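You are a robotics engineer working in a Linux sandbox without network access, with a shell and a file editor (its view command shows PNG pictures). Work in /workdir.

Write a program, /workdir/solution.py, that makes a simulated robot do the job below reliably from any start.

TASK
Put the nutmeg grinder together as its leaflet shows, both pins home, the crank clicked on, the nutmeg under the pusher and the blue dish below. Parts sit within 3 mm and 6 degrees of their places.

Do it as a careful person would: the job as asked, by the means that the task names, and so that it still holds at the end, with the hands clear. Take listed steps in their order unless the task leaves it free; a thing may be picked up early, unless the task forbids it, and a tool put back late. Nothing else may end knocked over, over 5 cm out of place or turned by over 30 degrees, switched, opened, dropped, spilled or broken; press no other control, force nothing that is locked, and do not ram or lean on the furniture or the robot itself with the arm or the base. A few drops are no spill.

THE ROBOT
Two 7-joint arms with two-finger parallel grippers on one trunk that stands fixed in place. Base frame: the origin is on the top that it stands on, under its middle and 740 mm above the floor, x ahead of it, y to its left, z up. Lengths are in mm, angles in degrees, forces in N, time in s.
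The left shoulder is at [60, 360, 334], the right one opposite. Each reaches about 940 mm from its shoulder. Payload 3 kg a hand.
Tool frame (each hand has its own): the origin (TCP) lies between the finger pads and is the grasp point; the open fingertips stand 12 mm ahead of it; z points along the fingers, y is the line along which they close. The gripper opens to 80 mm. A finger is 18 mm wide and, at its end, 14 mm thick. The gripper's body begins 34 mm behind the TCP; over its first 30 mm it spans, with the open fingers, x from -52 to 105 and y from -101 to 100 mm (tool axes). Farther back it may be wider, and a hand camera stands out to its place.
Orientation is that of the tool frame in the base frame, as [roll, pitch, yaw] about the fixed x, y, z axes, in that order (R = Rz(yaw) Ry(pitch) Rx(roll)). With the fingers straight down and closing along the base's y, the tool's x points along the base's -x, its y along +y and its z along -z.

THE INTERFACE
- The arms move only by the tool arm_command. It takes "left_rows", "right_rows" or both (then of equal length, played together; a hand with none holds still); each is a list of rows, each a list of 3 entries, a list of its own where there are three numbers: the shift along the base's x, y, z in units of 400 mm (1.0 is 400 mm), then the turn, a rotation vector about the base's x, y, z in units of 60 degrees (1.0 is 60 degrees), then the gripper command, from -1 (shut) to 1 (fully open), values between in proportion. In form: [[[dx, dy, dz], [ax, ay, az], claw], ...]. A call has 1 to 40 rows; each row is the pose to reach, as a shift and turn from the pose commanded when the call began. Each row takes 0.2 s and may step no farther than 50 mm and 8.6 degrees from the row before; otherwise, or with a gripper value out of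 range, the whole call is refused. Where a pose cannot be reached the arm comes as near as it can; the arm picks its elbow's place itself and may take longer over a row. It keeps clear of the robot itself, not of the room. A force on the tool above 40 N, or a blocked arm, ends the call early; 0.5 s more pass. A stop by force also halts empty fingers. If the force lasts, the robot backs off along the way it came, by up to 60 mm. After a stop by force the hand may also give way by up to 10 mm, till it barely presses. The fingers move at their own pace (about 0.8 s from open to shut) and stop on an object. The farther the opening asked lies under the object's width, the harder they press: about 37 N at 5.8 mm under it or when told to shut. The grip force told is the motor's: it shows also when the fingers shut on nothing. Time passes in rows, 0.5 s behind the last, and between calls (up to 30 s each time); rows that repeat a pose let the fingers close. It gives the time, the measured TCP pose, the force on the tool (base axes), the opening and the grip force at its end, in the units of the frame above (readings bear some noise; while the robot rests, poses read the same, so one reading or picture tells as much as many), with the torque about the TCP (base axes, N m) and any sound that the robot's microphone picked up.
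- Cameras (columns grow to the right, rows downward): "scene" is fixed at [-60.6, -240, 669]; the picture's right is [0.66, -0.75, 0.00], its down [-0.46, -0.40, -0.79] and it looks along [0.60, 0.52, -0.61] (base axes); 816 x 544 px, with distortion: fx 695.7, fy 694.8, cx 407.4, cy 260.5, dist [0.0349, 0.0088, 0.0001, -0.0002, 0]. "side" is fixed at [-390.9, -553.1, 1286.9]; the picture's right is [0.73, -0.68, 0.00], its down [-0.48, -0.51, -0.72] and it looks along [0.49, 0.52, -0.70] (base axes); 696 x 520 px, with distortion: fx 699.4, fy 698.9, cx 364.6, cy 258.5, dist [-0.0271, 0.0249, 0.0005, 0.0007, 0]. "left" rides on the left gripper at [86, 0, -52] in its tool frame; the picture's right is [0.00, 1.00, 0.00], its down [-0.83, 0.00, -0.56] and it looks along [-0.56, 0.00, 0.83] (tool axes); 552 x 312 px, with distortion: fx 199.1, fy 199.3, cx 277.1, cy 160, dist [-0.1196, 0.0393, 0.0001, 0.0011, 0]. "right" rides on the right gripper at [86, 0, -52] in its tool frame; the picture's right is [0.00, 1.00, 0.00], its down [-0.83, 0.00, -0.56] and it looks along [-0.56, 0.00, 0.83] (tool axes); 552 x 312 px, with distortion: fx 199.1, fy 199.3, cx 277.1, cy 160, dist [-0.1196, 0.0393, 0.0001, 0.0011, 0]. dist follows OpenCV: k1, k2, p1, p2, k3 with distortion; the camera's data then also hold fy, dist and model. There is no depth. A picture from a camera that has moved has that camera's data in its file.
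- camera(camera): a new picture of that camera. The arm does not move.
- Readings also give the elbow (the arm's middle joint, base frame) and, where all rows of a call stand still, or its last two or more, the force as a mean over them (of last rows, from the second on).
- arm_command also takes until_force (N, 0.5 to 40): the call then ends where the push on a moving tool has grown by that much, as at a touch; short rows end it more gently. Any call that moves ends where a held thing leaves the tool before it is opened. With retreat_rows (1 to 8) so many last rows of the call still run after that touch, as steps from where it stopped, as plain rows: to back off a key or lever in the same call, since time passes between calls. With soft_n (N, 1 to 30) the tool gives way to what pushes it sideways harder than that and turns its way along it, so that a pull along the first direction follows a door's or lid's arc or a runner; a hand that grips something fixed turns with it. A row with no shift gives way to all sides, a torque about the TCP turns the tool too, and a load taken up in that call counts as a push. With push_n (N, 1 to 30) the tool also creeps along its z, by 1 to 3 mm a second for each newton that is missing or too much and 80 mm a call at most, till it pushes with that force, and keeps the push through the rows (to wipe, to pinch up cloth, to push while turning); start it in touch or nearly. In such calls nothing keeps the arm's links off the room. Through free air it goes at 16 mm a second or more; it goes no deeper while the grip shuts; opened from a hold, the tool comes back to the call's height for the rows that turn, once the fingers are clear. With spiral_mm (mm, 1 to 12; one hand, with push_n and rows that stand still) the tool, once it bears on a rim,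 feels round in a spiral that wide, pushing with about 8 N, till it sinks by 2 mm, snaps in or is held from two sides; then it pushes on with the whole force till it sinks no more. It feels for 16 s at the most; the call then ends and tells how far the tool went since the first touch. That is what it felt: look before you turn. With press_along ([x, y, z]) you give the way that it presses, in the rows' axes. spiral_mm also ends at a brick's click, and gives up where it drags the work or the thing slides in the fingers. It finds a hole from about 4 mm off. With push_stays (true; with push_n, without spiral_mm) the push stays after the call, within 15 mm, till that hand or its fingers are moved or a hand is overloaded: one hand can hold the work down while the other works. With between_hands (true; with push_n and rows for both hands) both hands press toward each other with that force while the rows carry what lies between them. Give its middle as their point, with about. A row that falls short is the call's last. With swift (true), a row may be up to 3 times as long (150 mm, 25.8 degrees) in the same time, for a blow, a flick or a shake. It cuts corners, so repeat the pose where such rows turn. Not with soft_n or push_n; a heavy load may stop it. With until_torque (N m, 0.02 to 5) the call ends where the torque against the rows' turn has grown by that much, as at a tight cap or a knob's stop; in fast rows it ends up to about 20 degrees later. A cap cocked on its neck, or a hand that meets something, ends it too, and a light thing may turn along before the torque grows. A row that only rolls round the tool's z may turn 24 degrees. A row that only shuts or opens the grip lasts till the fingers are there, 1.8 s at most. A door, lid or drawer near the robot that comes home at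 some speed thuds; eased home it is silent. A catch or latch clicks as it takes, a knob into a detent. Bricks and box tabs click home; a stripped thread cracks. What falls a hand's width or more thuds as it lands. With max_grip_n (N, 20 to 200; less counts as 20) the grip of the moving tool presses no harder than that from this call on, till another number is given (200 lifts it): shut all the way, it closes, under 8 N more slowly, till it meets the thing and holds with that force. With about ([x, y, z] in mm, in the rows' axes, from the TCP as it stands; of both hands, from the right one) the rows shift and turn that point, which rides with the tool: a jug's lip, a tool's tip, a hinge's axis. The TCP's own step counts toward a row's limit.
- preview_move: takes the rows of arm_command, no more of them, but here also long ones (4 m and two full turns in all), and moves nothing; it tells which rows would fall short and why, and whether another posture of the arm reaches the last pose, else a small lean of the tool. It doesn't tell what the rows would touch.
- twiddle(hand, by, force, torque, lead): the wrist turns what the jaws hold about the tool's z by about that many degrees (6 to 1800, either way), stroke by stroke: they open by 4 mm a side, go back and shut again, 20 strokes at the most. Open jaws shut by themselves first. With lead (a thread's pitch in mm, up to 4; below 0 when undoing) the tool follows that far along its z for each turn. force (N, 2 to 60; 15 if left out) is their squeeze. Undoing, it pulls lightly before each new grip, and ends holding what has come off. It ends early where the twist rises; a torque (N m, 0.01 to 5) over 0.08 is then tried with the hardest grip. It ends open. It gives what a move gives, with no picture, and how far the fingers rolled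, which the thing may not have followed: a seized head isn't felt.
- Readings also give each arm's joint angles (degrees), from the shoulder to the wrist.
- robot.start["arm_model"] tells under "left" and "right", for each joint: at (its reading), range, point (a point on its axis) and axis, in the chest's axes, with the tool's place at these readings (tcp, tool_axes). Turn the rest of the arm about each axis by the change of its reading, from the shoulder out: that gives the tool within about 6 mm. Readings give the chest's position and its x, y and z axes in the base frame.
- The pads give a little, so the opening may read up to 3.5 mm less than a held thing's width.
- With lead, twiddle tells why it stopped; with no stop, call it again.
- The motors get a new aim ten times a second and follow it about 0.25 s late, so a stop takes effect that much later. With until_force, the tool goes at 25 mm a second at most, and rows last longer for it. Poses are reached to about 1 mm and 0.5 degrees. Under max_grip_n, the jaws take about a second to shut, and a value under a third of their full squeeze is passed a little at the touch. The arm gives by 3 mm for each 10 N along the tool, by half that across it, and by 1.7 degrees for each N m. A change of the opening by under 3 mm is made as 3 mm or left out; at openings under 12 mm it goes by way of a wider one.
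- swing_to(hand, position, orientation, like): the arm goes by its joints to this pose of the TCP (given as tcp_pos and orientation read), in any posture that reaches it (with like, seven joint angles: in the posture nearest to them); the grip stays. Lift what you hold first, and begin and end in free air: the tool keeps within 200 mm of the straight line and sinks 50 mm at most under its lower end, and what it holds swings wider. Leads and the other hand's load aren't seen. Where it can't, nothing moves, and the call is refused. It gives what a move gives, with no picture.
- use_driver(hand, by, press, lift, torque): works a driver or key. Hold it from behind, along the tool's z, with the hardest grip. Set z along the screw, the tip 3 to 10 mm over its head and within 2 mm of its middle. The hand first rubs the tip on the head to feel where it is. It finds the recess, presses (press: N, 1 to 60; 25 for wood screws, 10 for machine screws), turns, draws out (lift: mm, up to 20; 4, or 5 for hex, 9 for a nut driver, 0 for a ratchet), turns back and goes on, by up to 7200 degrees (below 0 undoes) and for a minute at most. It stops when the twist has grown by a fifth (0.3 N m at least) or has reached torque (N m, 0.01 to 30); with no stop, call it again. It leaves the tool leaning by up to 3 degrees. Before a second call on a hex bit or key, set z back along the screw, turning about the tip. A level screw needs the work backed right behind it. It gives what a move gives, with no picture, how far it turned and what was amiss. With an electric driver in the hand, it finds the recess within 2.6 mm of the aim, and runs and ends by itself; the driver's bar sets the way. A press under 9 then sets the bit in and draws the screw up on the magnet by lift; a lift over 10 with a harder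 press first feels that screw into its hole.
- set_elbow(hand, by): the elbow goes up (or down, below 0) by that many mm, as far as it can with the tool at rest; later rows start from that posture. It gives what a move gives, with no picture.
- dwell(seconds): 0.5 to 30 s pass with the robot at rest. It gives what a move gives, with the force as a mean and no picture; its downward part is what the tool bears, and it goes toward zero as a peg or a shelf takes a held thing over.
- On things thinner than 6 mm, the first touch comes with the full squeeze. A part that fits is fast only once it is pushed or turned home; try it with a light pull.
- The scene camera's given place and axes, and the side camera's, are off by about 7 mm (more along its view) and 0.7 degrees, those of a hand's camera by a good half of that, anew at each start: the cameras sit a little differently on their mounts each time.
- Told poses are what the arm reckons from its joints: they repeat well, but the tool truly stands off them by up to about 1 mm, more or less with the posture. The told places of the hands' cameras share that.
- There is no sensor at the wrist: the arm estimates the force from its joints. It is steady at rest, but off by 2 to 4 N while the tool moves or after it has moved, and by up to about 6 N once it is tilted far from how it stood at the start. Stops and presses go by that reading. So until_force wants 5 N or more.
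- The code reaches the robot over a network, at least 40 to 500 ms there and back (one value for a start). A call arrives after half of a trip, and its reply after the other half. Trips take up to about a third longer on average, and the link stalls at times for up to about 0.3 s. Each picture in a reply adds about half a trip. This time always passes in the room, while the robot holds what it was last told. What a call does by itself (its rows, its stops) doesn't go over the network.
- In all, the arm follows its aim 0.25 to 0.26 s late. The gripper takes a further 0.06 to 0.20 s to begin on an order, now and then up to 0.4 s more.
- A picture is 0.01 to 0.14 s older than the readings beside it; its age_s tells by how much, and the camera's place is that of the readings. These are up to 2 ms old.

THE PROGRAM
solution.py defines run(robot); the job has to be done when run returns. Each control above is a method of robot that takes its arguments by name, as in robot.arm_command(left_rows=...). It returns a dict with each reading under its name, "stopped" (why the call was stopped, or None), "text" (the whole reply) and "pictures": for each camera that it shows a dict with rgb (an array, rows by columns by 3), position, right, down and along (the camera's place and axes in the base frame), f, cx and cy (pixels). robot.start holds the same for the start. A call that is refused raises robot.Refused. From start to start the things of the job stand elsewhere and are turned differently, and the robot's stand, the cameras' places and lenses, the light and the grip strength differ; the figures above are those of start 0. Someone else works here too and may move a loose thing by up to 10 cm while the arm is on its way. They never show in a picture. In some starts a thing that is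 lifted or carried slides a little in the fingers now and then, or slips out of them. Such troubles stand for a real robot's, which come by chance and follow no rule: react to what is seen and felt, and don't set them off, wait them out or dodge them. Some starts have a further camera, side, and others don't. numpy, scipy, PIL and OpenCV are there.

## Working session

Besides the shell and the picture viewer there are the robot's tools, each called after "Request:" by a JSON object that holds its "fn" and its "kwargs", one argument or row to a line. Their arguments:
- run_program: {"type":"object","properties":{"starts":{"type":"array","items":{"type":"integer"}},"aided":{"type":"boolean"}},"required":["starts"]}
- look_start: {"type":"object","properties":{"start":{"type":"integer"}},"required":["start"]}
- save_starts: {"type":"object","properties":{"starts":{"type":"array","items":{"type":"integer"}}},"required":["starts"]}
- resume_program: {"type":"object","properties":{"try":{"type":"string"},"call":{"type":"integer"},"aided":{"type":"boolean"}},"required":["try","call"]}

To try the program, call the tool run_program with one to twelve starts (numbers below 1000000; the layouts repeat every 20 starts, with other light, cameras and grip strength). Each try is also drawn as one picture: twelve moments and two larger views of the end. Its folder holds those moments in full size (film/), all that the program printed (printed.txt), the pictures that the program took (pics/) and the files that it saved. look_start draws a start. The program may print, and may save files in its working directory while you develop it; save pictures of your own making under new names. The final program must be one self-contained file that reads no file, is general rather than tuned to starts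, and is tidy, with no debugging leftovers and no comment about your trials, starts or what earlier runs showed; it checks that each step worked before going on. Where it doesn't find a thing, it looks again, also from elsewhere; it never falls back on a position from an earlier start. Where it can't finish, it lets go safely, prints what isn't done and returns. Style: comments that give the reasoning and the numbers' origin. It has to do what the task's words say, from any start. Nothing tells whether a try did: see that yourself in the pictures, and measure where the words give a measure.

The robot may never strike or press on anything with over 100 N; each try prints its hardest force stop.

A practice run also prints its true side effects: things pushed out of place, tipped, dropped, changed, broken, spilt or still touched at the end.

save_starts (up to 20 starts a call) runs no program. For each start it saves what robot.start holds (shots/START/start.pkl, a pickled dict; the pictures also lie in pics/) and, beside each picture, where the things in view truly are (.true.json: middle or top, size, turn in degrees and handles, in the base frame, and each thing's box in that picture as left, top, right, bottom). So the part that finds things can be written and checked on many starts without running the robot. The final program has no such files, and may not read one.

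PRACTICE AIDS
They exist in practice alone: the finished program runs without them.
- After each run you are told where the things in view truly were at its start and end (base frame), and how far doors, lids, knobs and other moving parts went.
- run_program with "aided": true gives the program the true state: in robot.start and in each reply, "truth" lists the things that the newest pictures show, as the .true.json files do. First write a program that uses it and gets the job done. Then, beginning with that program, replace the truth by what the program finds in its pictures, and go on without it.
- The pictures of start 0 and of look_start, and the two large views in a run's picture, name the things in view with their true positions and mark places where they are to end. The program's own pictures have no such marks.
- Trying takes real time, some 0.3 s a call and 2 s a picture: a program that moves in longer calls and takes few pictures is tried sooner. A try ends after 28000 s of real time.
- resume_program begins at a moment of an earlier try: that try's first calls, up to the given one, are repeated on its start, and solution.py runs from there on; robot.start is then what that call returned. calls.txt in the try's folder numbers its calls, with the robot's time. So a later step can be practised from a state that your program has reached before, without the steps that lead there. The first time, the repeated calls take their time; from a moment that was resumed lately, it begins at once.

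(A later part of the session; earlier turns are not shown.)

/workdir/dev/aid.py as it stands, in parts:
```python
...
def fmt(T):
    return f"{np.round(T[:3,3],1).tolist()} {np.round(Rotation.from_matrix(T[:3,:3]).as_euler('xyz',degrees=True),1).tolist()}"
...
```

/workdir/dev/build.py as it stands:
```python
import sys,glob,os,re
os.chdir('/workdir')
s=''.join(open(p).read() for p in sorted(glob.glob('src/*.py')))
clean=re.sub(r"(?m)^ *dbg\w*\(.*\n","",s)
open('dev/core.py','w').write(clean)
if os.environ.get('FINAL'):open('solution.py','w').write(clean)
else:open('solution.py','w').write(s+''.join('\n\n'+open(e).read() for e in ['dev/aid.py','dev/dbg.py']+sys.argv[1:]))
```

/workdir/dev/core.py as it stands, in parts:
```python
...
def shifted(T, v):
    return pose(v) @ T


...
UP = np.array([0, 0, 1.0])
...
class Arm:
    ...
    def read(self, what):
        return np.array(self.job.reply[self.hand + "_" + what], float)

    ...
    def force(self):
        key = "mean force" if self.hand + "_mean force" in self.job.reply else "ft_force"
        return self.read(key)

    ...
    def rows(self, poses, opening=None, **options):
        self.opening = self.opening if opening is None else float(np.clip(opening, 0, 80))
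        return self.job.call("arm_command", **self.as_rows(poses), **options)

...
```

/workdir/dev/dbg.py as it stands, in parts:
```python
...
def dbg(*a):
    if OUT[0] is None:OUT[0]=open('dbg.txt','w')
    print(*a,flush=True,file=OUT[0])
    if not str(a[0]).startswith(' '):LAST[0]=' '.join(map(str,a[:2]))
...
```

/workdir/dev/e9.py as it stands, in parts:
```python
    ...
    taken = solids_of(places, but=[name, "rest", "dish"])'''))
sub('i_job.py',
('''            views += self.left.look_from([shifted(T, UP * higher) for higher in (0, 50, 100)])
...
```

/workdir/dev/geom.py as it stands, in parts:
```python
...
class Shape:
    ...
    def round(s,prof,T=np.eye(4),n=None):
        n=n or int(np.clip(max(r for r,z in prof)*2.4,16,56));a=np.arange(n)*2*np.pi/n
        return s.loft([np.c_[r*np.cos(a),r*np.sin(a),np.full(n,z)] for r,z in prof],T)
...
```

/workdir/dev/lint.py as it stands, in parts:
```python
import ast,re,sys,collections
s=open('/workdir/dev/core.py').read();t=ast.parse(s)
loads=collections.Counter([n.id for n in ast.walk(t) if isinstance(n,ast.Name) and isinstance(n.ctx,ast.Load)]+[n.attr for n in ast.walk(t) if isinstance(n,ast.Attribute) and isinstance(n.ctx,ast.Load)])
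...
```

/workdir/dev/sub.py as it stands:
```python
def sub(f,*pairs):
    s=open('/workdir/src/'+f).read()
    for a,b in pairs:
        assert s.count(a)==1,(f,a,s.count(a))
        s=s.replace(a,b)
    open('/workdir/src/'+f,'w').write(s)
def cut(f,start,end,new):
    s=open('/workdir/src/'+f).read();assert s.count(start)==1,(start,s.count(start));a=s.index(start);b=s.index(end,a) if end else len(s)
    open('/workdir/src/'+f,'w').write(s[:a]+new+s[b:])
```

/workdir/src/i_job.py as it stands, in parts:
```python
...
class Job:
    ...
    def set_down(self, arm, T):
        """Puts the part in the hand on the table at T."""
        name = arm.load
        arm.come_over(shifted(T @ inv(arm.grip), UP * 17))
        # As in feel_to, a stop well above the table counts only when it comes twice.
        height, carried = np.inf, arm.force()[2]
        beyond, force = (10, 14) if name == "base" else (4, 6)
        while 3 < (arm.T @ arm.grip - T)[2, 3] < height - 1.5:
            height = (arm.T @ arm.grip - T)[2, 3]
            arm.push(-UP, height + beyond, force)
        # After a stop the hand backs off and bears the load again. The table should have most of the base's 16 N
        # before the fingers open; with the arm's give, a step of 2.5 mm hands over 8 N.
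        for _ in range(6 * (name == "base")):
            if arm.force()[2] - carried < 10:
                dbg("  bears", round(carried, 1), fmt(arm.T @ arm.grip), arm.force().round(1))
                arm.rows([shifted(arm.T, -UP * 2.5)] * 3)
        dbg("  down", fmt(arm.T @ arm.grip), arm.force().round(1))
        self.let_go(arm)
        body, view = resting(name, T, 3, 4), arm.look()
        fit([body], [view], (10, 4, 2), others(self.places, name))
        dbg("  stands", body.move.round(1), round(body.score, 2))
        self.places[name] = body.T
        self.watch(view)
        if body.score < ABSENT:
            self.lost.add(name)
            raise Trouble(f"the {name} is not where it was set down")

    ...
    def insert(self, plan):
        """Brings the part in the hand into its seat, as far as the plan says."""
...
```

Request:
{"fn": "run_program", "kwargs": {
  "starts": [126,133,82,83,42,78,66,81],
  "aided": true
}}

```text
start 126: the program ran to its end; ended at 316 s after 124 calls; force stops 0; side effects: none; picture: runs/077_start126/film.png
truly, at the start (base frame, mm): iron grinder base middle [380.0, 332.0, 20.0], turned 173.0 degrees; square column middle [199.0, 280.0, 40.0], turned -41.0 degrees; lock pin middle [432.0, 162.0, 19.0], turned -3.0 degrees; grinder housing middle [234.0, 376.0, 47.0], turned 165.0 degrees; lock pin middle [482.0, 159.0, 19.0], turned -3.0 degrees; grating drum middle [558.0, 170.0, 39.0], turned -162.0 degrees; feed chute middle [401.0, 428.0, 21.0], turned 2.0 degrees; round nutmeg middle [215.0, 134.0, 11.0], turned -159.0 degrees; wooden pusher middle [546.0, 439.0, 30.0], turned 162.0 degrees; blue catch dish middle [577.0, 363.0, 12.0], turned -173.0 degrees; red grinder crank middle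 [323.0, 151.0, 14.0], turned -101.0 degrees; grinder leaflet middle [468.0, 574.0, 133.0], turned -2.0 degrees; drum rest middle [498.0, 173.0, 11.0], turned -3.0 degrees
truly, at the end (base frame, mm): iron grinder base middle [418.0, 330.0, 20.0], turned -2.0 degrees; square column middle [199.0, 280.0, 40.0], turned -41.0 degrees; lock pin middle [432.0, 162.0, 19.0], turned -3.0 degrees; grinder housing middle [234.0, 376.0, 47.0], turned 165.0 degrees; lock pin middle [482.0, 159.0, 19.0], turned -3.0 degrees; grating drum middle [558.0, 170.0, 39.0], turned -162.0 degrees; feed chute middle [558.0, 270.0, 21.0], turned 0.0 degrees; round nutmeg middle [215.0, 134.0, 11.0], turned -159.0 degrees; wooden pusher middle [546.0, 439.0, 30.0], turned 162.0 degrees; blue catch dish middle [577.0, 363.0, 12.0], turned -173.0 degrees; red grinder crank middle [323.0, 151.0, 14.0], turned -101.0 degrees
making room: not where it was: chute

start 133: the program ran to its end; ended at 220 s after 91 calls; force stops 0; side effects: none; picture: runs/077_start133/film.png
truly, at the start (base frame, mm): iron grinder base middle [368.0, 352.0, 20.0], turned -175.0 degrees; square column middle [213.0, 293.0, 40.0], turned -115.0 degrees; lock pin middle [455.0, 176.0, 19.0], turned 0.0 degrees; grinder housing middle [220.0, 414.0, 47.0], turned -70.0 degrees; lock pin middle [505.0, 176.0, 19.0], turned 0.0 degrees; grating drum middle [579.0, 191.0, 39.0], turned -159.0 degrees; feed chute middle [515.0, 426.0, 21.0], turned -99.0 degrees; round nutmeg middle [295.0, 242.0, 11.0], turned -39.0 degrees; wooden pusher middle [575.0, 328.0, 30.0], turned 77.0 degrees; blue catch dish middle [629.0, 414.0, 12.0], turned 113.0 degrees; red grinder crank middle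 [226.0, 173.0, 14.0], turned -96.0 degrees; grinder leaflet middle [441.0, 576.0, 133.0], turned 2.0 degrees; drum rest middle [519.0, 191.0, 11.0], turned 0.0 degrees
truly, at the end (base frame, mm): iron grinder base middle [387.0, 352.0, 20.0], turned 2.0 degrees; square column middle [513.0, 322.0, 40.0], turned 0.0 degrees; lock pin middle [455.0, 176.0, 19.0], turned 0.0 degrees; grinder housing middle [220.0, 414.0, 47.0], turned -70.0 degrees; lock pin middle [505.0, 176.0, 19.0], turned 0.0 degrees; grating drum middle [579.0, 191.0, 39.0], turned -159.0 degrees; feed chute middle [515.0, 426.0, 21.0], turned -99.0 degrees; round nutmeg middle [295.0, 242.0, 11.0], turned -39.0 degrees; wooden pusher middle [575.0, 328.0, 30.0], turned 77.0 degrees; blue catch dish middle [629.0, 414.0, 12.0], turned 113.0 degrees; red grinder crank middle [226.0, 173.0, 14.0], turned -96.0 degrees

start 82: the program ran to its end; ended at 190 s after 74 calls; force stops 1, the hardest at 40 N; side effects: none; picture: runs/077_start82/film.png
truly, at the start (base frame, mm): iron grinder base middle [365.0, 346.0, 20.0], turned 139.0 degrees; square column middle [198.0, 375.0, 40.0], turned -179.0 degrees; lock pin middle [412.0, 158.0, 19.0], turned 2.0 degrees; grinder housing middle [173.0, 231.0, 47.0], turned -96.0 degrees; lock pin middle [462.0, 159.0, 19.0], turned 2.0 degrees; grating drum middle [537.0, 176.0, 39.0], turned -158.0 degrees; feed chute middle [638.0, 117.0, 21.0], turned -89.0 degrees; round nutmeg middle [170.0, 134.0, 11.0], turned 114.0 degrees; wooden pusher middle [689.0, 405.0, 30.0], turned -67.0 degrees; blue catch dish middle [618.0, 364.0, 12.0], turned -168.0 degrees; red grinder crank middle [263.0, 152.0, 14.0], turned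 -89.0 degrees; grinder leaflet middle [451.0, 561.0, 133.0], turned 0.0 degrees; drum rest middle [477.0, 174.0, 11.0], turned 2.0 degrees
truly, at the end (base frame, mm): iron grinder base middle [383.0, 366.0, 20.0], turned 1.0 degrees; square column middle [198.0, 375.0, 40.0], turned -179.0 degrees; lock pin middle [412.0, 158.0, 19.0], turned 2.0 degrees; grinder housing middle [173.0, 231.0, 47.0], turned -96.0 degrees; lock pin middle [462.0, 159.0, 19.0], turned 2.0 degrees; grating drum middle [537.0, 176.0, 39.0], turned -158.0 degrees; feed chute middle [638.0, 117.0, 21.0], turned -89.0 degrees; round nutmeg middle [170.0, 134.0, 11.0], turned 114.0 degrees; wooden pusher middle [689.0, 405.0, 30.0], turned -67.0 degrees; blue catch dish middle [618.0, 364.0, 12.0], turned -168.0 degrees; red grinder crank middle [263.0, 152.0, 14.0], turned -89.0 degrees

start 83: the program ran to its end; ended at 163 s after 68 calls; force stops 0; side effects: none; picture: runs/077_start83/film.png
truly, at the start (base frame, mm): iron grinder base middle [380.0, 453.0, 20.0], turned 88.0 degrees; square column middle [250.0, 443.0, 40.0], turned 125.0 degrees; lock pin middle [398.0, 257.0, 19.0], turned 3.0 degrees; grinder housing middle [174.0, 522.0, 47.0], turned -99.0 degrees; lock pin middle [447.0, 259.0, 19.0], turned 3.0 degrees; grating drum middle [522.0, 277.0, 39.0], turned -157.0 degrees; feed chute middle [666.0, 389.0, 21.0], turned 123.0 degrees; round nutmeg middle [635.0, 249.0, 11.0], turned 8.0 degrees; wooden pusher middle [617.0, 483.0, 30.0], turned -121.0 degrees; blue catch dish middle [513.0, 400.0, 12.0], turned -55.0 degrees; red grinder crank middle [265.0, 322.0, 14.0], turned -111.0 degrees; grinder leaflet middle [473.0,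 670.0, 133.0], turned 4.0 degrees; drum rest middle [462.0, 274.0, 11.0], turned 3.0 degrees
truly, at the end (base frame, mm): iron grinder base middle [395.0, 493.0, 20.0], turned 3.0 degrees; square column middle [250.0, 443.0, 40.0], turned 125.0 degrees; lock pin middle [398.0, 257.0, 19.0], turned 3.0 degrees; grinder housing middle [174.0, 522.0, 47.0], turned -99.0 degrees; lock pin middle [447.0, 259.0, 19.0], turned 3.0 degrees; grating drum middle [522.0, 277.0, 39.0], turned -157.0 degrees; feed chute middle [666.0, 389.0, 21.0], turned 123.0 degrees; round nutmeg middle [635.0, 249.0, 11.0], turned 8.0 degrees; wooden pusher middle [617.0, 483.0, 30.0], turned -121.0 degrees; blue catch dish middle [513.0, 400.0, 12.0], turned -55.0 degrees; red grinder crank middle [265.0, 322.0, 14.0], turned -111.0 degrees

start 42: the program ran to its end; ended at 170 s after 69 calls; force stops 0; side effects: none; picture: runs/077_start42/film.png
truly, at the start (base frame, mm): iron grinder base middle [365.0, 346.0, 20.0], turned 139.0 degrees; square column middle [198.0, 375.0, 40.0], turned -179.0 degrees; lock pin middle [412.0, 158.0, 19.0], turned 2.0 degrees; grinder housing middle [173.0, 231.0, 47.0], turned -96.0 degrees; lock pin middle [462.0, 159.0, 19.0], turned 2.0 degrees; grating drum middle [537.0, 176.0, 39.0], turned -158.0 degrees; feed chute middle [638.0, 117.0, 21.0], turned -89.0 degrees; round nutmeg middle [170.0, 134.0, 11.0], turned 114.0 degrees; wooden pusher middle [689.0, 405.0, 30.0], turned -67.0 degrees; blue catch dish middle [618.0, 364.0, 12.0], turned -168.0 degrees; red grinder crank middle [263.0, 152.0, 14.0], turned -89.0 degrees; grinder leaflet middle [451.0, 561.0, 133.0], turned 0.0 degrees; drum rest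 middle [477.0, 174.0, 11.0], turned 2.0 degrees
truly, at the end (base frame, mm): iron grinder base middle [382.0, 326.0, 20.0], turned 0.0 degrees; square column middle [198.0, 375.0, 40.0], turned -179.0 degrees; lock pin middle [412.0, 158.0, 19.0], turned 2.0 degrees; grinder housing middle [173.0, 231.0, 47.0], turned -96.0 degrees; lock pin middle [462.0, 159.0, 19.0], turned 2.0 degrees; grating drum middle [537.0, 176.0, 39.0], turned -158.0 degrees; feed chute middle [638.0, 117.0, 21.0], turned -89.0 degrees; round nutmeg middle [170.0, 134.0, 11.0], turned 114.0 degrees; wooden pusher middle [689.0, 405.0, 30.0], turned -67.0 degrees; blue catch dish middle [618.0, 364.0, 12.0], turned -168.0 degrees; red grinder crank middle [263.0, 152.0, 14.0], turned -89.0 degrees

start 78: the program ran to its end; ended at 287 s after 147 calls; force stops 0; side effects: none; picture: runs/077_start78/film.png
truly, at the start (base frame, mm): iron grinder base middle [346.0, 347.0, 20.0], turned 81.0 degrees; square column middle [215.0, 260.0, 40.0], turned 153.0 degrees; lock pin middle [407.0, 148.0, 19.0], turned -2.0 degrees; grinder housing middle [159.0, 521.0, 47.0], turned -39.0 degrees; lock pin middle [457.0, 146.0, 19.0], turned -2.0 degrees; grating drum middle [532.0, 158.0, 39.0], turned -162.0 degrees; feed chute middle [517.0, 374.0, 21.0], turned 159.0 degrees; round nutmeg middle [540.0, 319.0, 11.0], turned -42.0 degrees; wooden pusher middle [458.0, 330.0, 30.0], turned -71.0 degrees; blue catch dish middle [619.0, 404.0, 12.0], turned 125.0 degrees; red grinder crank middle [301.0, 149.0, 14.0], turned -84.0 degrees; grinder leaflet middle [438.0, 581.0, 133.0], turned 0.0 degrees; drum rest middle [472.0, 160.0, 11.0], turned -2.0 degrees
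truly, at the end (base frame, mm): iron grinder base middle [345.0, 347.0, 20.0], turned 15.0 degrees; square column middle [215.0, 260.0, 40.0], turned 153.0 degrees; lock pin middle [407.0, 148.0, 19.0], turned -2.0 degrees; grinder housing middle [521.0, 252.0, 47.0], turned -90.0 degrees; lock pin middle [457.0, 146.0, 19.0], turned -2.0 degrees; grating drum middle [532.0, 158.0, 39.0], turned -162.0 degrees; feed chute middle [517.0, 374.0, 21.0], turned 159.0 degrees; round nutmeg middle [540.0, 319.0, 11.0], turned -42.0 degrees; wooden pusher middle [458.0, 330.0, 30.0], turned -71.0 degrees; blue catch dish middle [619.0, 404.0, 12.0], turned 125.0 degrees; red grinder crank middle [301.0, 149.0, 14.0], turned -84.0 degrees

start 66: the program ran to its end; ended at 228 s after 100 calls; force stops 0; side effects: none; picture: runs/077_start66/film.png
truly, at the start (base frame, mm): iron grinder base middle [380.0, 332.0, 20.0], turned 173.0 degrees; square column middle [199.0, 280.0, 40.0], turned -41.0 degrees; lock pin middle [432.0, 162.0, 19.0], turned -3.0 degrees; grinder housing middle [234.0, 376.0, 47.0], turned 165.0 degrees; lock pin middle [482.0, 159.0, 19.0], turned -3.0 degrees; grating drum middle [558.0, 170.0, 39.0], turned -162.0 degrees; feed chute middle [400.0, 428.0, 21.0], turned 2.0 degrees; round nutmeg middle [215.0, 134.0, 11.0], turned -159.0 degrees; wooden pusher middle [546.0, 439.0, 30.0], turned 162.0 degrees; blue catch dish middle [577.0, 363.0, 12.0], turned -173.0 degrees; red grinder crank middle [323.0, 151.0, 14.0], turned -101.0 degrees; drum rest middle [498.0, 173.0, 11.0], turned -3.0 degrees; grinder leaflet middle [468.0, 574.0, 133.0], turned -2.0 degrees
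truly, at the end (base frame, mm): iron grinder base middle [417.0, 329.0, 20.0], turned -1.0 degrees; square column middle [199.0, 280.0, 40.0], turned -41.0 degrees; lock pin middle [432.0, 162.0, 19.0], turned -3.0 degrees; grinder housing middle [234.0, 376.0, 47.0], turned 165.0 degrees; lock pin middle [482.0, 159.0, 19.0], turned -3.0 degrees; grating drum middle [558.0, 170.0, 39.0], turned -162.0 degrees; feed chute middle [521.0, 307.0, 21.0], turned -90.0 degrees; round nutmeg middle [215.0, 134.0, 11.0], turned -159.0 degrees; wooden pusher middle [546.0, 439.0, 30.0], turned 162.0 degrees; blue catch dish middle [577.0, 363.0, 12.0], turned -173.0 degrees; red grinder crank middle [323.0, 151.0, 14.0], turned -101.0 degrees

start 81: the program ran to its end; ended at 266 s after 123 calls; force stops 0; side effects: none; picture: runs/077_start81/film.png
truly, at the start (base frame, mm): iron grinder base middle [433.0, 438.0, 20.0], turned -90.0 degrees; square column middle [195.0, 451.0, 40.0], turned -121.0 degrees; lock pin middle [418.0, 267.0, 19.0], turned 0.0 degrees; grinder housing middle [280.0, 418.0, 47.0], turned -80.0 degrees; lock pin middle [468.0, 267.0, 19.0], turned 0.0 degrees; grating drum middle [543.0, 282.0, 39.0], turned -160.0 degrees; feed chute middle [583.0, 496.0, 21.0], turned 6.0 degrees; round nutmeg middle [337.0, 228.0, 11.0], turned -141.0 degrees; wooden pusher middle [563.0, 383.0, 30.0], turned 100.0 degrees; blue catch dish middle [640.0, 418.0, 12.0], turned -56.0 degrees; red grinder crank middle [272.0, 296.0, 14.0], turned -89.0 degrees; grinder leaflet middle [396.0, 647.0, 133.0], turned -2.0 degrees; drum rest middle [483.0, 282.0, 11.0], turned 0.0 degrees
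truly, at the end (base frame, mm): iron grinder base middle [430.0, 439.0, 20.0], turned -1.0 degrees; square column middle [195.0, 451.0, 40.0], turned -121.0 degrees; lock pin middle [418.0, 267.0, 19.0], turned 0.0 degrees; grinder housing middle [250.0, 383.0, 47.0], turned 90.0 degrees; lock pin middle [468.0, 267.0, 19.0], turned 0.0 degrees; grating drum middle [543.0, 282.0, 39.0], turned -160.0 degrees; feed chute middle [583.0, 496.0, 21.0], turned 6.0 degrees; round nutmeg middle [337.0, 228.0, 11.0], turned -141.0 degrees; wooden pusher middle [563.0, 383.0, 30.0], turned 100.0 degrees; blue catch dish middle [640.0, 418.0, 12.0], turned -56.0 degrees; red grinder crank middle [272.0, 296.0, 14.0], turned -89.0 degrees
```

```bash
cd /workdir; for f in runs/077_start*/dbg.txt; do echo $f; awk '/^take base/{on=1} on&&/^  (bears|down|stands)|stop:/{print} /^  stands/{on=0}' $f | cut -c1-150; done; sed -n 62,76p runs/077_start82/calls.txt
```

```text
runs/077_start126/dbg.txt
  bears -16.4 [419.7, 331.5, 0.0] [-0.2, -0.4, -2.1] [ -3.1  -0.4 -18.2]
  bears -16.4 [419.9, 331.0, -0.3] [-0.4, -0.2, -2.1] [-4.9 -1.  -9.4]
  down [419.9, 330.8, -0.8] [-0.4, -0.2, -2.3] [ 0.4 -0.9 -2.7]
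  stands [-2.4 -1.5 -0.  -0.   0.  -0. ] 0.58
runs/077_start133/dbg.txt
  bears -16.4 [388.2, 353.0, 0.6] [-0.0, -0.2, 1.7] [ -0.2  -1.5 -15.4]
  down [388.9, 352.9, 0.2] [0.1, -0.1, 1.6] [-2.1 -1.8 -6. ]
  stands [ 0.4  0.4  0.  -0.  -0.  -0.4] 0.57
runs/077_start42/dbg.txt
  bears -14.3 [384.3, 326.4, 0.6] [-0.0, -0.1, 0.2] [ -1.4  -0.9 -10.7]
  down [384.3, 326.5, 0.6] [-0.0, -0.0, 0.1] [-1.7  1.3 -3.7]
  stands [-2.2 -0.6  0.   0.   0.   0.3] 0.69
runs/077_start66/dbg.txt
  bears -17.4 [419.5, 331.5, 0.6] [0.2, 0.0, -1.8] [ -1.1   1.1 -17.8]
  bears -17.4 [419.8, 331.5, 0.3] [0.3, 0.0, -1.8] [-0.6  2.2 -7.8]
  down [419.7, 331.8, 0.0] [0.2, 0.1, -1.9] [-4.7  1.5 -0.4]
  stands [-3.1 -1.6  0.   0.   0.   0.4] 0.64
runs/077_start78/dbg.txt
  bears -16.7 [345.6, 346.8, 0.6] [0.0, -0.2, 15.0] [ -3.   -1.6 -13.3]
  bears -16.7 [346.0, 347.2, 0.5] [0.0, -0.2, 15.0] [-1.  -4.6 -9.7]
  down [346.2, 347.8, 0.4] [0.2, -0.1, 15.0] [-0.9 -5.4 -4.7]
  stands [-1.3 -1.   0.   0.   0.   0.1] 0.61
runs/077_start81/dbg.txt
  bears -16.3 [432.0, 438.3, 0.4] [0.3, 0.0, -1.2] [ -3.3   0.4 -11.3]
  down [432.5, 438.3, 0.5] [0.3, -0.1, -1.2] [-1.3 -1.7 -5.3]
  stands [-2.6  0.5  0.   0.   0.   0.1] 0.62
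runs/077_start82/dbg.txt
  bears -17.0 [383.9, 366.1, 1.4] [0.1, -0.4, 0.4] [ -0.2  -1.6 -15. ]
  bears -17.0 [384.7, 366.1, 0.9] [0.3, -0.4, 0.3] [-2.2 -1.9 -7.7]
  down [384.7, 366.0, 0.6] [0.3, -0.4, 0.3] [-1.4 -2.1  0.2]
   stop: arm_command stopped in row 1 (left hand): the force on the tool passed its limit at 40 N (the readings are from after the stop); the commande
  stands [-2.6 -0.3  0.  -0.   0.   0.5] 0.65
runs/077_start83/dbg.txt
  bears -15.0 [398.1, 492.3, 0.6] [-0.4, -0.2, 3.1] [ -0.6  -0.8 -16. ]
  down [398.9, 492.5, 0.7] [-0.4, -0.3, 3.1] [-1.7 -2.5 -2.3]
  stands [-3.9  0.6  0.  -0.   0.  -0.4] 0.7
62 155.9 s arm_command
63 160.6 s arm_command
64 164.6 s arm_command
65 166.6 s arm_command
66 172.8 s arm_command
67 174.2 s arm_command
68 175.6 s arm_command
69 177.2 s arm_command
70 178.4 s arm_command
71 180.4 s arm_command
72 180.7 s camera
73 188.3 s arm_command
74 189.6 s swing_to
```

```bash
cd /workdir; for f in runs/07[36]_start*/dbg.txt runs/06[238]_start*/dbg.txt; do awk -v f=$f '/^take base/{on=1;t=$0;s=""} on&&/stop:/{s="STOP"} on&&/^  stands/{print substr(f,6,13), substr(t,index(t,"->")+22), $0, s; on=0}' $f; done | cut -c1-150; grep -n '"base"' src/b_parts.py; grep -n "SLACKEN\s*=" src/*.py; grep -n "def base" -A22 src/b_parts.py
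```

```text
073_start77/d ] [180.0, -15.0, 90.5]   stands [-0.   1.4  0.   0.   0.  -0.1] 0.62 
073_start78/d ] [180.0, -5.0, -75.0]   stands [-0.4 -0.9  0.   0.   0.  -0.3] 0.62 
073_start79/d ] [180.0, -15.0, 90.3]   stands [-1.1  0.5  0.   0.  -0.  -0.2] 0.64 
073_start80/d ] [-180.0, -15.0, -105.2]   stands [ 0.9  0.   0.   0.  -0.  -0.1] 0.65 
073_start81/d ] [180.0, 10.0, 88.5]   stands [-1.   0.5  0.   0.   0.  -0.1] 0.6 
073_start82/d ] [-180.0, -20.0, -90.1]   stands [-1.4 -0.5  0.   0.   0.  -0.2] 0.62 STOP
073_start83/d ] [180.0, -10.0, 93.6]   stands [-1.1  1.   0.   0.   0.  -0.5] 0.68 
073_start86/d ] [-180.0, -15.0, 102.9]   stands [ 1.  -0.1  0.   0.  -0.   0.2] 0.62 
076_start126/ ] [-180.0, -15.0, 87.9]   stands [-0.9 -0.4 -0.  -0.   0.  -0.1] 0.59 STOP
076_start129/ ] [180.0, -10.0, 95.1]   stands [ 0.2  0.2  0.  -0.   0.  -0. ] 0.59 
076_start133/ ] [180.0, -20.0, 92.1]   stands [ 0.7  0.7  0.  -0.  -0.  -0.1] 0.57 STOP
076_start134/ ] [180.0, -15.0, -90.7]   stands [ 0.6 -1.1  0.   0.  -0.  -0. ] 0.6 
076_start135/ ] [180.0, -20.0, 90.0]   stands [ 0.1  0.3  0.   0.  -0.  -0.1] 0.71 
062_start41/d ] [180.0, 10.0, 88.7]   stands [-0.6 -0.   0.   0.   0.   0.4] 0.58 
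062_start42/d ] [-180.0, -20.0, 90.0]   stands [-0.3  0.5  0.   0.   0.  -0.2] 0.7 
062_start43/d ] [-180.0, -10.0, 93.6]   stands [ 0.1 -0.2  0.  -0.  -0.   0.2] 0.62 
062_start46/d ] [180.0, -15.0, 88.0]   stands [ 1.7 -1.1 -0.   0.  -0.  -0. ] 0.63 
062_start48/d ] [-180.0, -15.0, -93.2]   stands [-0.5  0.4 -0.   0.   0.   0.1] 0.63 
062_start49/d ] [180.0, -10.0, 95.1]   stands [-0.7 -0.5  0.   0.   0.  -0. ] 0.65 
063_start53/d ] [180.0, -20.0, 92.1]   stands [ 0.8 -0.6 -0.   0.   0.  -0.5] 0.65 
063_start54/d ] [-180.0, -15.0, -90.8]   stands [ 0.6 -0.3  0.  -0.  -0.  -0. ] 0.59 STOP
063_start54/d ] [180.0, -20.0, 89.2]   stands [ 0.6 -1.7  0.  -0.   0.   0. ] 0.62 
063_start55/d ] [180.0, -20.0, 89.9]   stands [ 0.3 -0.1  0.  -0.  -0.  -0.1] 0.61 
063_start56/d ] [180.0, -20.0, 89.9]   stands [ 0.1 -0.6  0.   0.   0.   0.1] 0.68 
063_start57/d ] [180.0, -15.0, 90.5]   stands [-0.2  0.4  0.   0.   0.  -0.1] 0.65 
063_start58/d ] [180.0, 5.0, -75.0]   stands [ 0.2  0.9  0.   0.  -0.  -1. ] 0.59 
063_start59/d ] [180.0, -15.0, 90.6]   stands [ 0.2 -2.   0.   0.   0.  -0.1] 0.65 
063_start61/d ] [180.0, 10.0, 88.4]   stands [ 1.2 -0.8  0.   0.   0.   0.4] 0.62 
063_start62/d ] [180.0, -20.0, 90.1]   stands [ 0.6  0.5  0.  -0.  -0.   0.1] 0.63 
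063_start63/d ] [180.0, -10.0, 93.6]   stands [-1.1 -0.   0.  -0.   0.  -0.4] 0.63 
068_start66/d ] [-180.0, -15.0, -91.8]   stands [ 0.  -1.5  0.   0.  -0.   0.5] 0.68 STOP
068_start69/d ] [-180.0, -10.0, 95.1]   stands [-0.8  1.3  0.   0.   0.  -0.2] 0.63 
068_start73/d ] [180.0, -20.0, 92.0]   stands [-0.9 -1.   0.  -0.  -0.  -0.1] 0.65 
068_start74/d ] [-180.0, -15.0, -90.8]   stands [-1.9  0.6 -0.  -0.   0.  -0.1] 0.64 
068_start75/d ] [-180.0, -20.0, 90.0]   stands [-0.4 -1.  -0.  -0.   0.   0.1] 0.58 STOP
068_start76/d ] [180.0, -20.0, 89.8]   stands [-0.8  0.6  0.   0.   0.  -0. ] 0.62 
85:    s = {name: Shape() for name in ("base", "column", "housing", "pin", "drum", "crank", "chute", "nutmeg",
87:    (s["base"].plate(74.8, 51.7, 15.4, 10)
src/h_plan.py:101:GAPE, SLACKEN = 20.0, 10.0  # how much wider than a part the fingers stand to take it, and to let it go
```

```bash
cd /workdir; sed -n 84,96p src/b_parts.py; grep -n "base" src/h_plan.py | head -20; cp solution.py /tmp/sol_dbg.py; cat > solution.py <<'E'
import numpy as np
from PIL import Image
def run(robot):
    def show(tag,r):
        t=[x for x in (r.get('truth') or []) if 'iron' in x['name']]
        print(tag,r.get('left_tcp_pos'),r.get('left_orientation'),r.get('left_ft_force'),r.get('left_moment'),r.get('left_width'),r.get('left_gripper_force'),r.get('stopped'),[(x['centre'],x['yaw'],x.get('tilt')) for x in t])
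    show('start',robot.start)
    w=robot.start['left_width']
    for k,c in enumerate(('left','scene')):
        r=robot.camera(camera=c);show('cam',r);Image.fromarray(r['pictures'][c]['rgb']).save(f'a{k}.png')
    for o in (w+3,w+6,w+10,w+10):
        r=robot.arm_command(left_rows=[[[0,0,0],[0,0,0],o/40-1]]*2);show(round(o,1),r);print(r['text'][:0])
        r=robot.camera(camera='left');show('cam',r)
    Image.fromarray(r['pictures']['left']['rgb']).save('b.png')
E
```

```text
    """Standing parts have their origin under their middle; pin, drum and crank have their axis along z."""
    s = {name: Shape() for name in ("base", "column", "housing", "pin", "drum", "crank", "chute", "nutmeg",
                                    "pusher", "dish", "rest", "leaflet")}
    (s["base"].plate(74.8, 51.7, 15.4, 10)
     .square([(21.85, 14), (21.85, 38.4), (15.6, 38.4), (15.6, 14)], TR(SOCKET_X, 0, 0))
     .cross_holes(SOCKET_X, 21.85, 28.8).hole(23.6, TR(RECESS_X, 0, 15.5))
     .bulk((75, 52, 8), TR(0, 0, 8)).bulk((22, 22, 12), TR(SOCKET_X, 0, 27)))
    (s["column"].square([(0, 0), (13.7, 0), (14.9, 1.3), (14.9, 78.5), (13.7, 79.8), (0, 79.8)])
     .cross_holes(0, 14.9, 13).cross_holes(0, 14.9, 67).bulk((15, 15, 40), TR(0, 0, 40)))
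    axle = TR(0, 0, AXLE_Z) @ RY(90)
    (s["housing"].square([(0, 0), (21.9, 0), (21.9, 26), (0, 26)]).cross_holes(0, 21.9, 10.5)
     .square([(22.6, 68), (22.6, 92.4), (18.6, 92.4), (18.6, 81), (0, 81)])
     .turned([(0, -28.8), (28.1, -28.8), (28.1, 24.8), (23.5, 24.8), (23.5, -25), (0, -25)], axle, 48)
4:# Planning: which hand takes a part how, and where the base has to stand for that
9:# mouth). The pins come from the base's label side (-y).
12:    "column": Seat("base", TR(SOCKET_X, 0, 16), -UP, 23, (0,)),
13:    "pin1": Seat("base", TR(SOCKET_X, -22, 29) @ RX(-90), EYE4[1, :3], 49, (0, 8, 16)),
21:    "dish": Seat("base", TR(RECESS_X, 0, 12), -UP, 4, (0,)),
41:    # Closing along the base, the pads bear its weight's lever; across it, it would swing between them.
42:    "base": grasps(TR(SOCKET_X, 0, 32), (90, 270), 43.7, 0, most=20),
76:    "base": [], "nutmeg": [],
321:    along the base's axes, and lie beyond the feet of the rest and the leaflet and the middles of the parts."""
330:    inset = {"base": 60, "drum": 45, "crank": 40, "pin": 35, "nutmeg": 60}.get(kind(name), 25)    # a nutmeg may roll
342:        # The dish goes in close under the housing wherever the base stands.
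417:    """Where the base should stand, or None if it may stay. Drum and crank come from its two ends and the pins
419:    base, front, bare = places["base"], yaw_of(places["leaflet"]), without(places, LOOSE)
420:    sites = table_spots("base", places, front + np.arange(-45, 46, 15), 20)
421:    sites = sites[has_air("base", sites, bare)]
422:    costs = (ONE_MOVE * (1 + sum(~has_air("base", sites, {name: places[name]}) for name in LOOSE))
423:             + [gap(T, base)[0] / 100 + abs(wrap(yaw_of(T) - front)) / 30 for T in sites])
425:    for tries, (cost, T) in enumerate([(0.0, base)] + sorted(zip(costs, sites), key=lambda site: site[0])):
428:        cost += lack(arms, SEATS, {**bare, "base": T}, least - cost)
429:        if cost < least and (T is base or plan_shift(arms, "base", T, bare)):
```

Request:
{"fn": "resume_program", "kwargs": {
  "try": "077_start82",
  "call": 68,
  "aided": true
}}

```text
start 82: the program ran to its end; ended at 185 s after 10 calls; force stops 0; side effects: none; picture: runs/078_start82/film.png
truly, at the start (base frame, mm): iron grinder base middle [365.0, 346.0, 20.0], turned 139.0 degrees; square column middle [198.0, 375.0, 40.0], turned -179.0 degrees; lock pin middle [412.0, 158.0, 19.0], turned 2.0 degrees; grinder housing middle [173.0, 231.0, 47.0], turned -96.0 degrees; lock pin middle [462.0, 159.0, 19.0], turned 2.0 degrees; grating drum middle [537.0, 176.0, 39.0], turned -158.0 degrees; feed chute middle [638.0, 117.0, 21.0], turned -89.0 degrees; round nutmeg middle [170.0, 134.0, 11.0], turned 114.0 degrees; wooden pusher middle [689.0, 405.0, 30.0], turned -67.0 degrees; blue catch dish middle [618.0, 364.0, 12.0], turned -168.0 degrees; red grinder crank middle [263.0, 152.0, 14.0], turned -89.0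 degrees; grinder leaflet middle [451.0, 561.0, 133.0], turned 0.0 degrees; drum rest middle [477.0, 174.0, 11.0], turned 2.0 degrees
truly, at the end (base frame, mm): iron grinder base middle [384.0, 366.0, 20.0], turned 1.0 degrees; square column middle [198.0, 375.0, 40.0], turned -179.0 degrees; lock pin middle [412.0, 158.0, 19.0], turned 2.0 degrees; grinder housing middle [173.0, 231.0, 47.0], turned -96.0 degrees; lock pin middle [462.0, 159.0, 19.0], turned 2.0 degrees; grating drum middle [537.0, 176.0, 39.0], turned -158.0 degrees; feed chute middle [638.0, 117.0, 21.0], turned -89.0 degrees; round nutmeg middle [170.0, 134.0, 11.0], turned 114.0 degrees; wooden pusher middle [689.0, 405.0, 30.0], turned -67.0 degrees; blue catch dish middle [618.0, 364.0, 12.0], turned -168.0 degrees; red grinder crank middle [263.0, 152.0, 14.0], turned -89.0 degrees; grinder leaflet middle [451.0, 561.0, 133.0], turned 0.0 degrees; drum rest middle [477.0, 174.0, 11.0], turned 2.0 degrees
start [350.4, 366.0, 30.8] [-180.0, -19.8, -89.4] [-3.8, -0.9, 1.8] [-0.15, -1.0, 0.59] 44.0 40.0 None [([385.0, 366.0, 20.0], 1.0, 0)]
cam None None None None None None None [([384.0, 366.0, 20.0], 1.0, 0)]
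cam None None None None None None None [([383.0, 366.0, 20.0], 1.0, 0)]
47.0 [349.3, 366.1, 30.7] [-180.0, -19.8, -89.3] [-1.5, -3.1, -0.5] [0.0, -0.07, 0.23] 47.0 0.2 None [([384.0, 366.0, 20.0], 1.0, 0)]

cam None None None None None None None [([384.0, 366.0, 20.0], 1.0, 0)]
50.0 [349.3, 366.1, 30.7] [-180.0, -19.8, -89.3] [-1.4, -3.0, -0.6] [-0.01, -0.06, 0.23] 50.1 0.1 None [([384.0, 366.0, 20.0], 1.0, 0)]

cam None None None None None None None [([384.0, 366.0, 20.0], 1.0, 0)]
54.0 [349.3, 366.1, 30.6] [-180.0, -19.8, -89.3] [-1.5, -3.2, -0.7] [0.0, -0.07, 0.24] 54.0 0.0 None [([384.0, 366.0, 20.0], 1.0, 0)]

cam None None None None None None None [([384.0, 366.0, 20.0], 1.0, 0)]
54.0 [349.3, 366.2, 30.6] [-180.0, -19.8, -89.3] [-1.3, -3.1, -0.5] [0.0, -0.06, 0.23] 54.0 0.0 None [([384.0, 366.0, 20.0], 1.0, 0)]

cam None None None None None None None [([384.0, 366.0, 20.0], 1.0, 0)]
```

```bash
cd /workdir; for f in runs/07[367]_start*/dbg.txt runs/06[238]_start*/dbg.txt; do awk -v f=$f '/^take /{n=$2} /^  down/{gsub(/[\[\],]/," "); print substr(f,6,13), n, $4, $8,$9,$10}' $f; done | awk '$2!="base"' | sort -k2,2 -k3,3g | awk '{printf "%s:%s(%s) ",$2,$3,$6} END{print ""}'
```

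```text
chute:0.0(-1.9) chute:0.2(-1.3) chute:0.2(1.1) chute:0.3(0.4) chute:0.3(2.8) chute:0.3(1.5) chute:0.4(-0.3) chute:0.4(0.9) chute:0.6(-1.9) chute:16.3(1.6) chute:22.3(1.4) column:-0.1(-1.4) column:-0.1(1.2) column:0.1(0.6) column:0.2(1.) column:0.2(-0.5) column:0.4(1.7) column:0.5(2.1) crank:13.1(6.1) crank:14.1(-0.4) crank:14.2(-0.7) crank:14.3(3.4) crank:14.3(0.9) crank:14.3(4.3) crank:14.5(-0.3) crank:14.7(3.2) crank:14.8(1.6) crank:14.9(1.8) crank:14.9(0.3) crank:16.0(-0.9) crank:16.4(2.2) crank:17.5(3.5) crank:18.6(4.9) crank:25.0(2.2) crank:25.3(1.5) dish:0.3(-0.3) dish:0.4(-2.) dish:0.5(0.4) dish:1.7(-0.7) dish:1.8(0.3) dish:1.8(0.3) dish:2.2(2.5) drum:26.7(1.2) drum:40.7(1.8) drum:41.4(2.1) housing:-0.1(0.6) housing:0.0(2.4) housing:0.0(2.) housing:-0.0(-0.3) housing:0.1(1.4) housing:0.2(-2.5) housing:0.2(1.9) housing:0.3(1.4) housing:0.3(1.2) housing:0.3(1.7) housing:0.3(1.3) housing:0.3(0.6) housing:0.3(-0.6) housing:0.5(2.5) housing:0.6(2.2) housing:0.7(4.7) housing:1.0(4.7) housing:1.3(-0.6) housing:1.4(0.6) housing:1.4(1.9) housing:2.9(-2.7) housing:5.9(-0.7) housing:12.2(0.8) housing:21.8(2.5) nutmeg:0.1(1.3) pin1:18.8(2.6) pin1:18.8(2.9) pin1:18.8(3.1) pin1:18.9(3.3) pin1:18.9(2.3) pin1:19.0(1.1) pin1:19.2(1.6) pin1:19.4(1.) pin1:19.4(1.) pin1:19.9(-0.1) pin1:20.0(0.4) pin1:20.0(-0.4) pin1:20.2(-1.) pin1:20.3(0.5) pin1:21.6(-1.1) pin1:23.4(1.5) pin1:24.2(1.6) pin2:20.2(0.7) pin2:20.8(1.7) pin2:21.2(0.1) pin2:21.9(-1.1) pin2:22.2(1.4) pusher:1.3(1.5) pusher:2.1(4.3) pusher:2.2(-0.6) pusher:2.3(-0.9) pusher:6.7(2.4) pusher:11.6(2.3) pusher:13.7(1.1) pusher:19.7(0.9) pusher:19.7(1.4) 
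```

```bash
cd /workdir; python3 - <<'E'
import sys; sys.path.insert(0,'/workdir/dev')
from sub import *
sub('i_job.py',
('''        # After a stop the hand backs off and bears the load again. The table should have most of the base's 16 N
        # before the fingers open; with the arm's give, a step of 2.5 mm hands over 8 N.
        for _ in range(6 * (name == "base")):
            if arm.force()[2] - carried < 10:
                dbg("  bears", round(carried, 1), fmt(arm.T @ arm.grip), arm.force().round(1))
                arm.rows([shifted(arm.T, -UP * 2.5)] * 3)
''','''        # After a stop the hand may back off by 10 mm. The base is too heavy to be let go there, so it is lowered on
        # till the table takes half of its 16 N; with the arm's give, a step of 2.5 mm hands over no more than that.
        for _ in range(5 * (name == "base")):
            if (arm.T @ arm.grip - T)[2, 3] > 1.5 and arm.force()[2] - carried < 8:
                dbg("  bears", round(carried, 1), fmt(arm.T @ arm.grip), arm.force().round(1))
                arm.rows([shifted(arm.T, -UP * 2.5)] * 3)
'''))
E
export OMP_NUM_THREADS=1 OPENBLAS_NUM_THREADS=1; grep -n "def set_down" -A28 src/i_job.py; FINAL=1 python3 dev/build.py; python3 dev/lint.py; python3 -c "import ast;ast.parse(open('solution.py').read())"; grep -n -i "dbg\|truth\|fmt(\|open(\|pickle\|trial\|start [0-9]\|runs\?/\|earlier\|was seen to\|practice" solution.py; wc solution.py; cp solution.py bak/final_079.py; rm -rf bak/src_079; cp -r src bak/src_079
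```

```text
316:    def set_down(self, arm, T):
317-        """Puts the part in the hand on the table at T."""
318-        name = arm.load
319-        arm.come_over(shifted(T @ inv(arm.grip), UP * 17))
320-        # As in feel_to, a stop well above the table counts only when it comes twice.
321-        height, carried = np.inf, arm.force()[2]
322-        beyond, force = (10, 14) if name == "base" else (4, 6)
323-        while 3 < (arm.T @ arm.grip - T)[2, 3] < height - 1.5:
324-            height = (arm.T @ arm.grip - T)[2, 3]
325-            arm.push(-UP, height + beyond, force)
326-        # After a stop the hand may back off by 10 mm. The base is too heavy to be let go there, so it is lowered on
327-        # till the table takes half of its 16 N; with the arm's give, a step of 2.5 mm hands over no more than that.
328-        for _ in range(5 * (name == "base")):
329-            if (arm.T @ arm.grip - T)[2, 3] > 1.5 and arm.force()[2] - carried < 8:
330-                dbg("  bears", round(carried, 1), fmt(arm.T @ arm.grip), arm.force().round(1))
331-                arm.rows([shifted(arm.T, -UP * 2.5)] * 3)
332-        dbg("  down", fmt(arm.T @ arm.grip), arm.force().round(1))
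333-        self.let_go(arm)
334-        body, view = resting(name, T, 3, 4), arm.look()
335-        fit([body], [view], (10, 4, 2), others(self.places, name))
336-        dbg("  stands", body.move.round(1), round(body.score, 2))
337-        self.places[name] = body.T
338-        self.watch(view)
339-        if body.score < ABSENT:
340-            self.lost.add(name)
341-            raise Trouble(f"the {name} is not where it was set down")
342-
343-    def shift(self, plan):
344-        self.take(plan)
unused def run
undefined set()
2619 lines; >120: 0 >130: 0
1544:    for earlier, seat in list(SEATS.items())[:list(SEATS).index(name)]:
1545:        places[earlier] = places[seat.taker] @ (HANGING if earlier == "crank" else seat.pose)
2573:        """Later steps may have disturbed earlier ones, so the finished grinder is looked at from three sides. Gives the
  2618  19059 139621 solution.py
```

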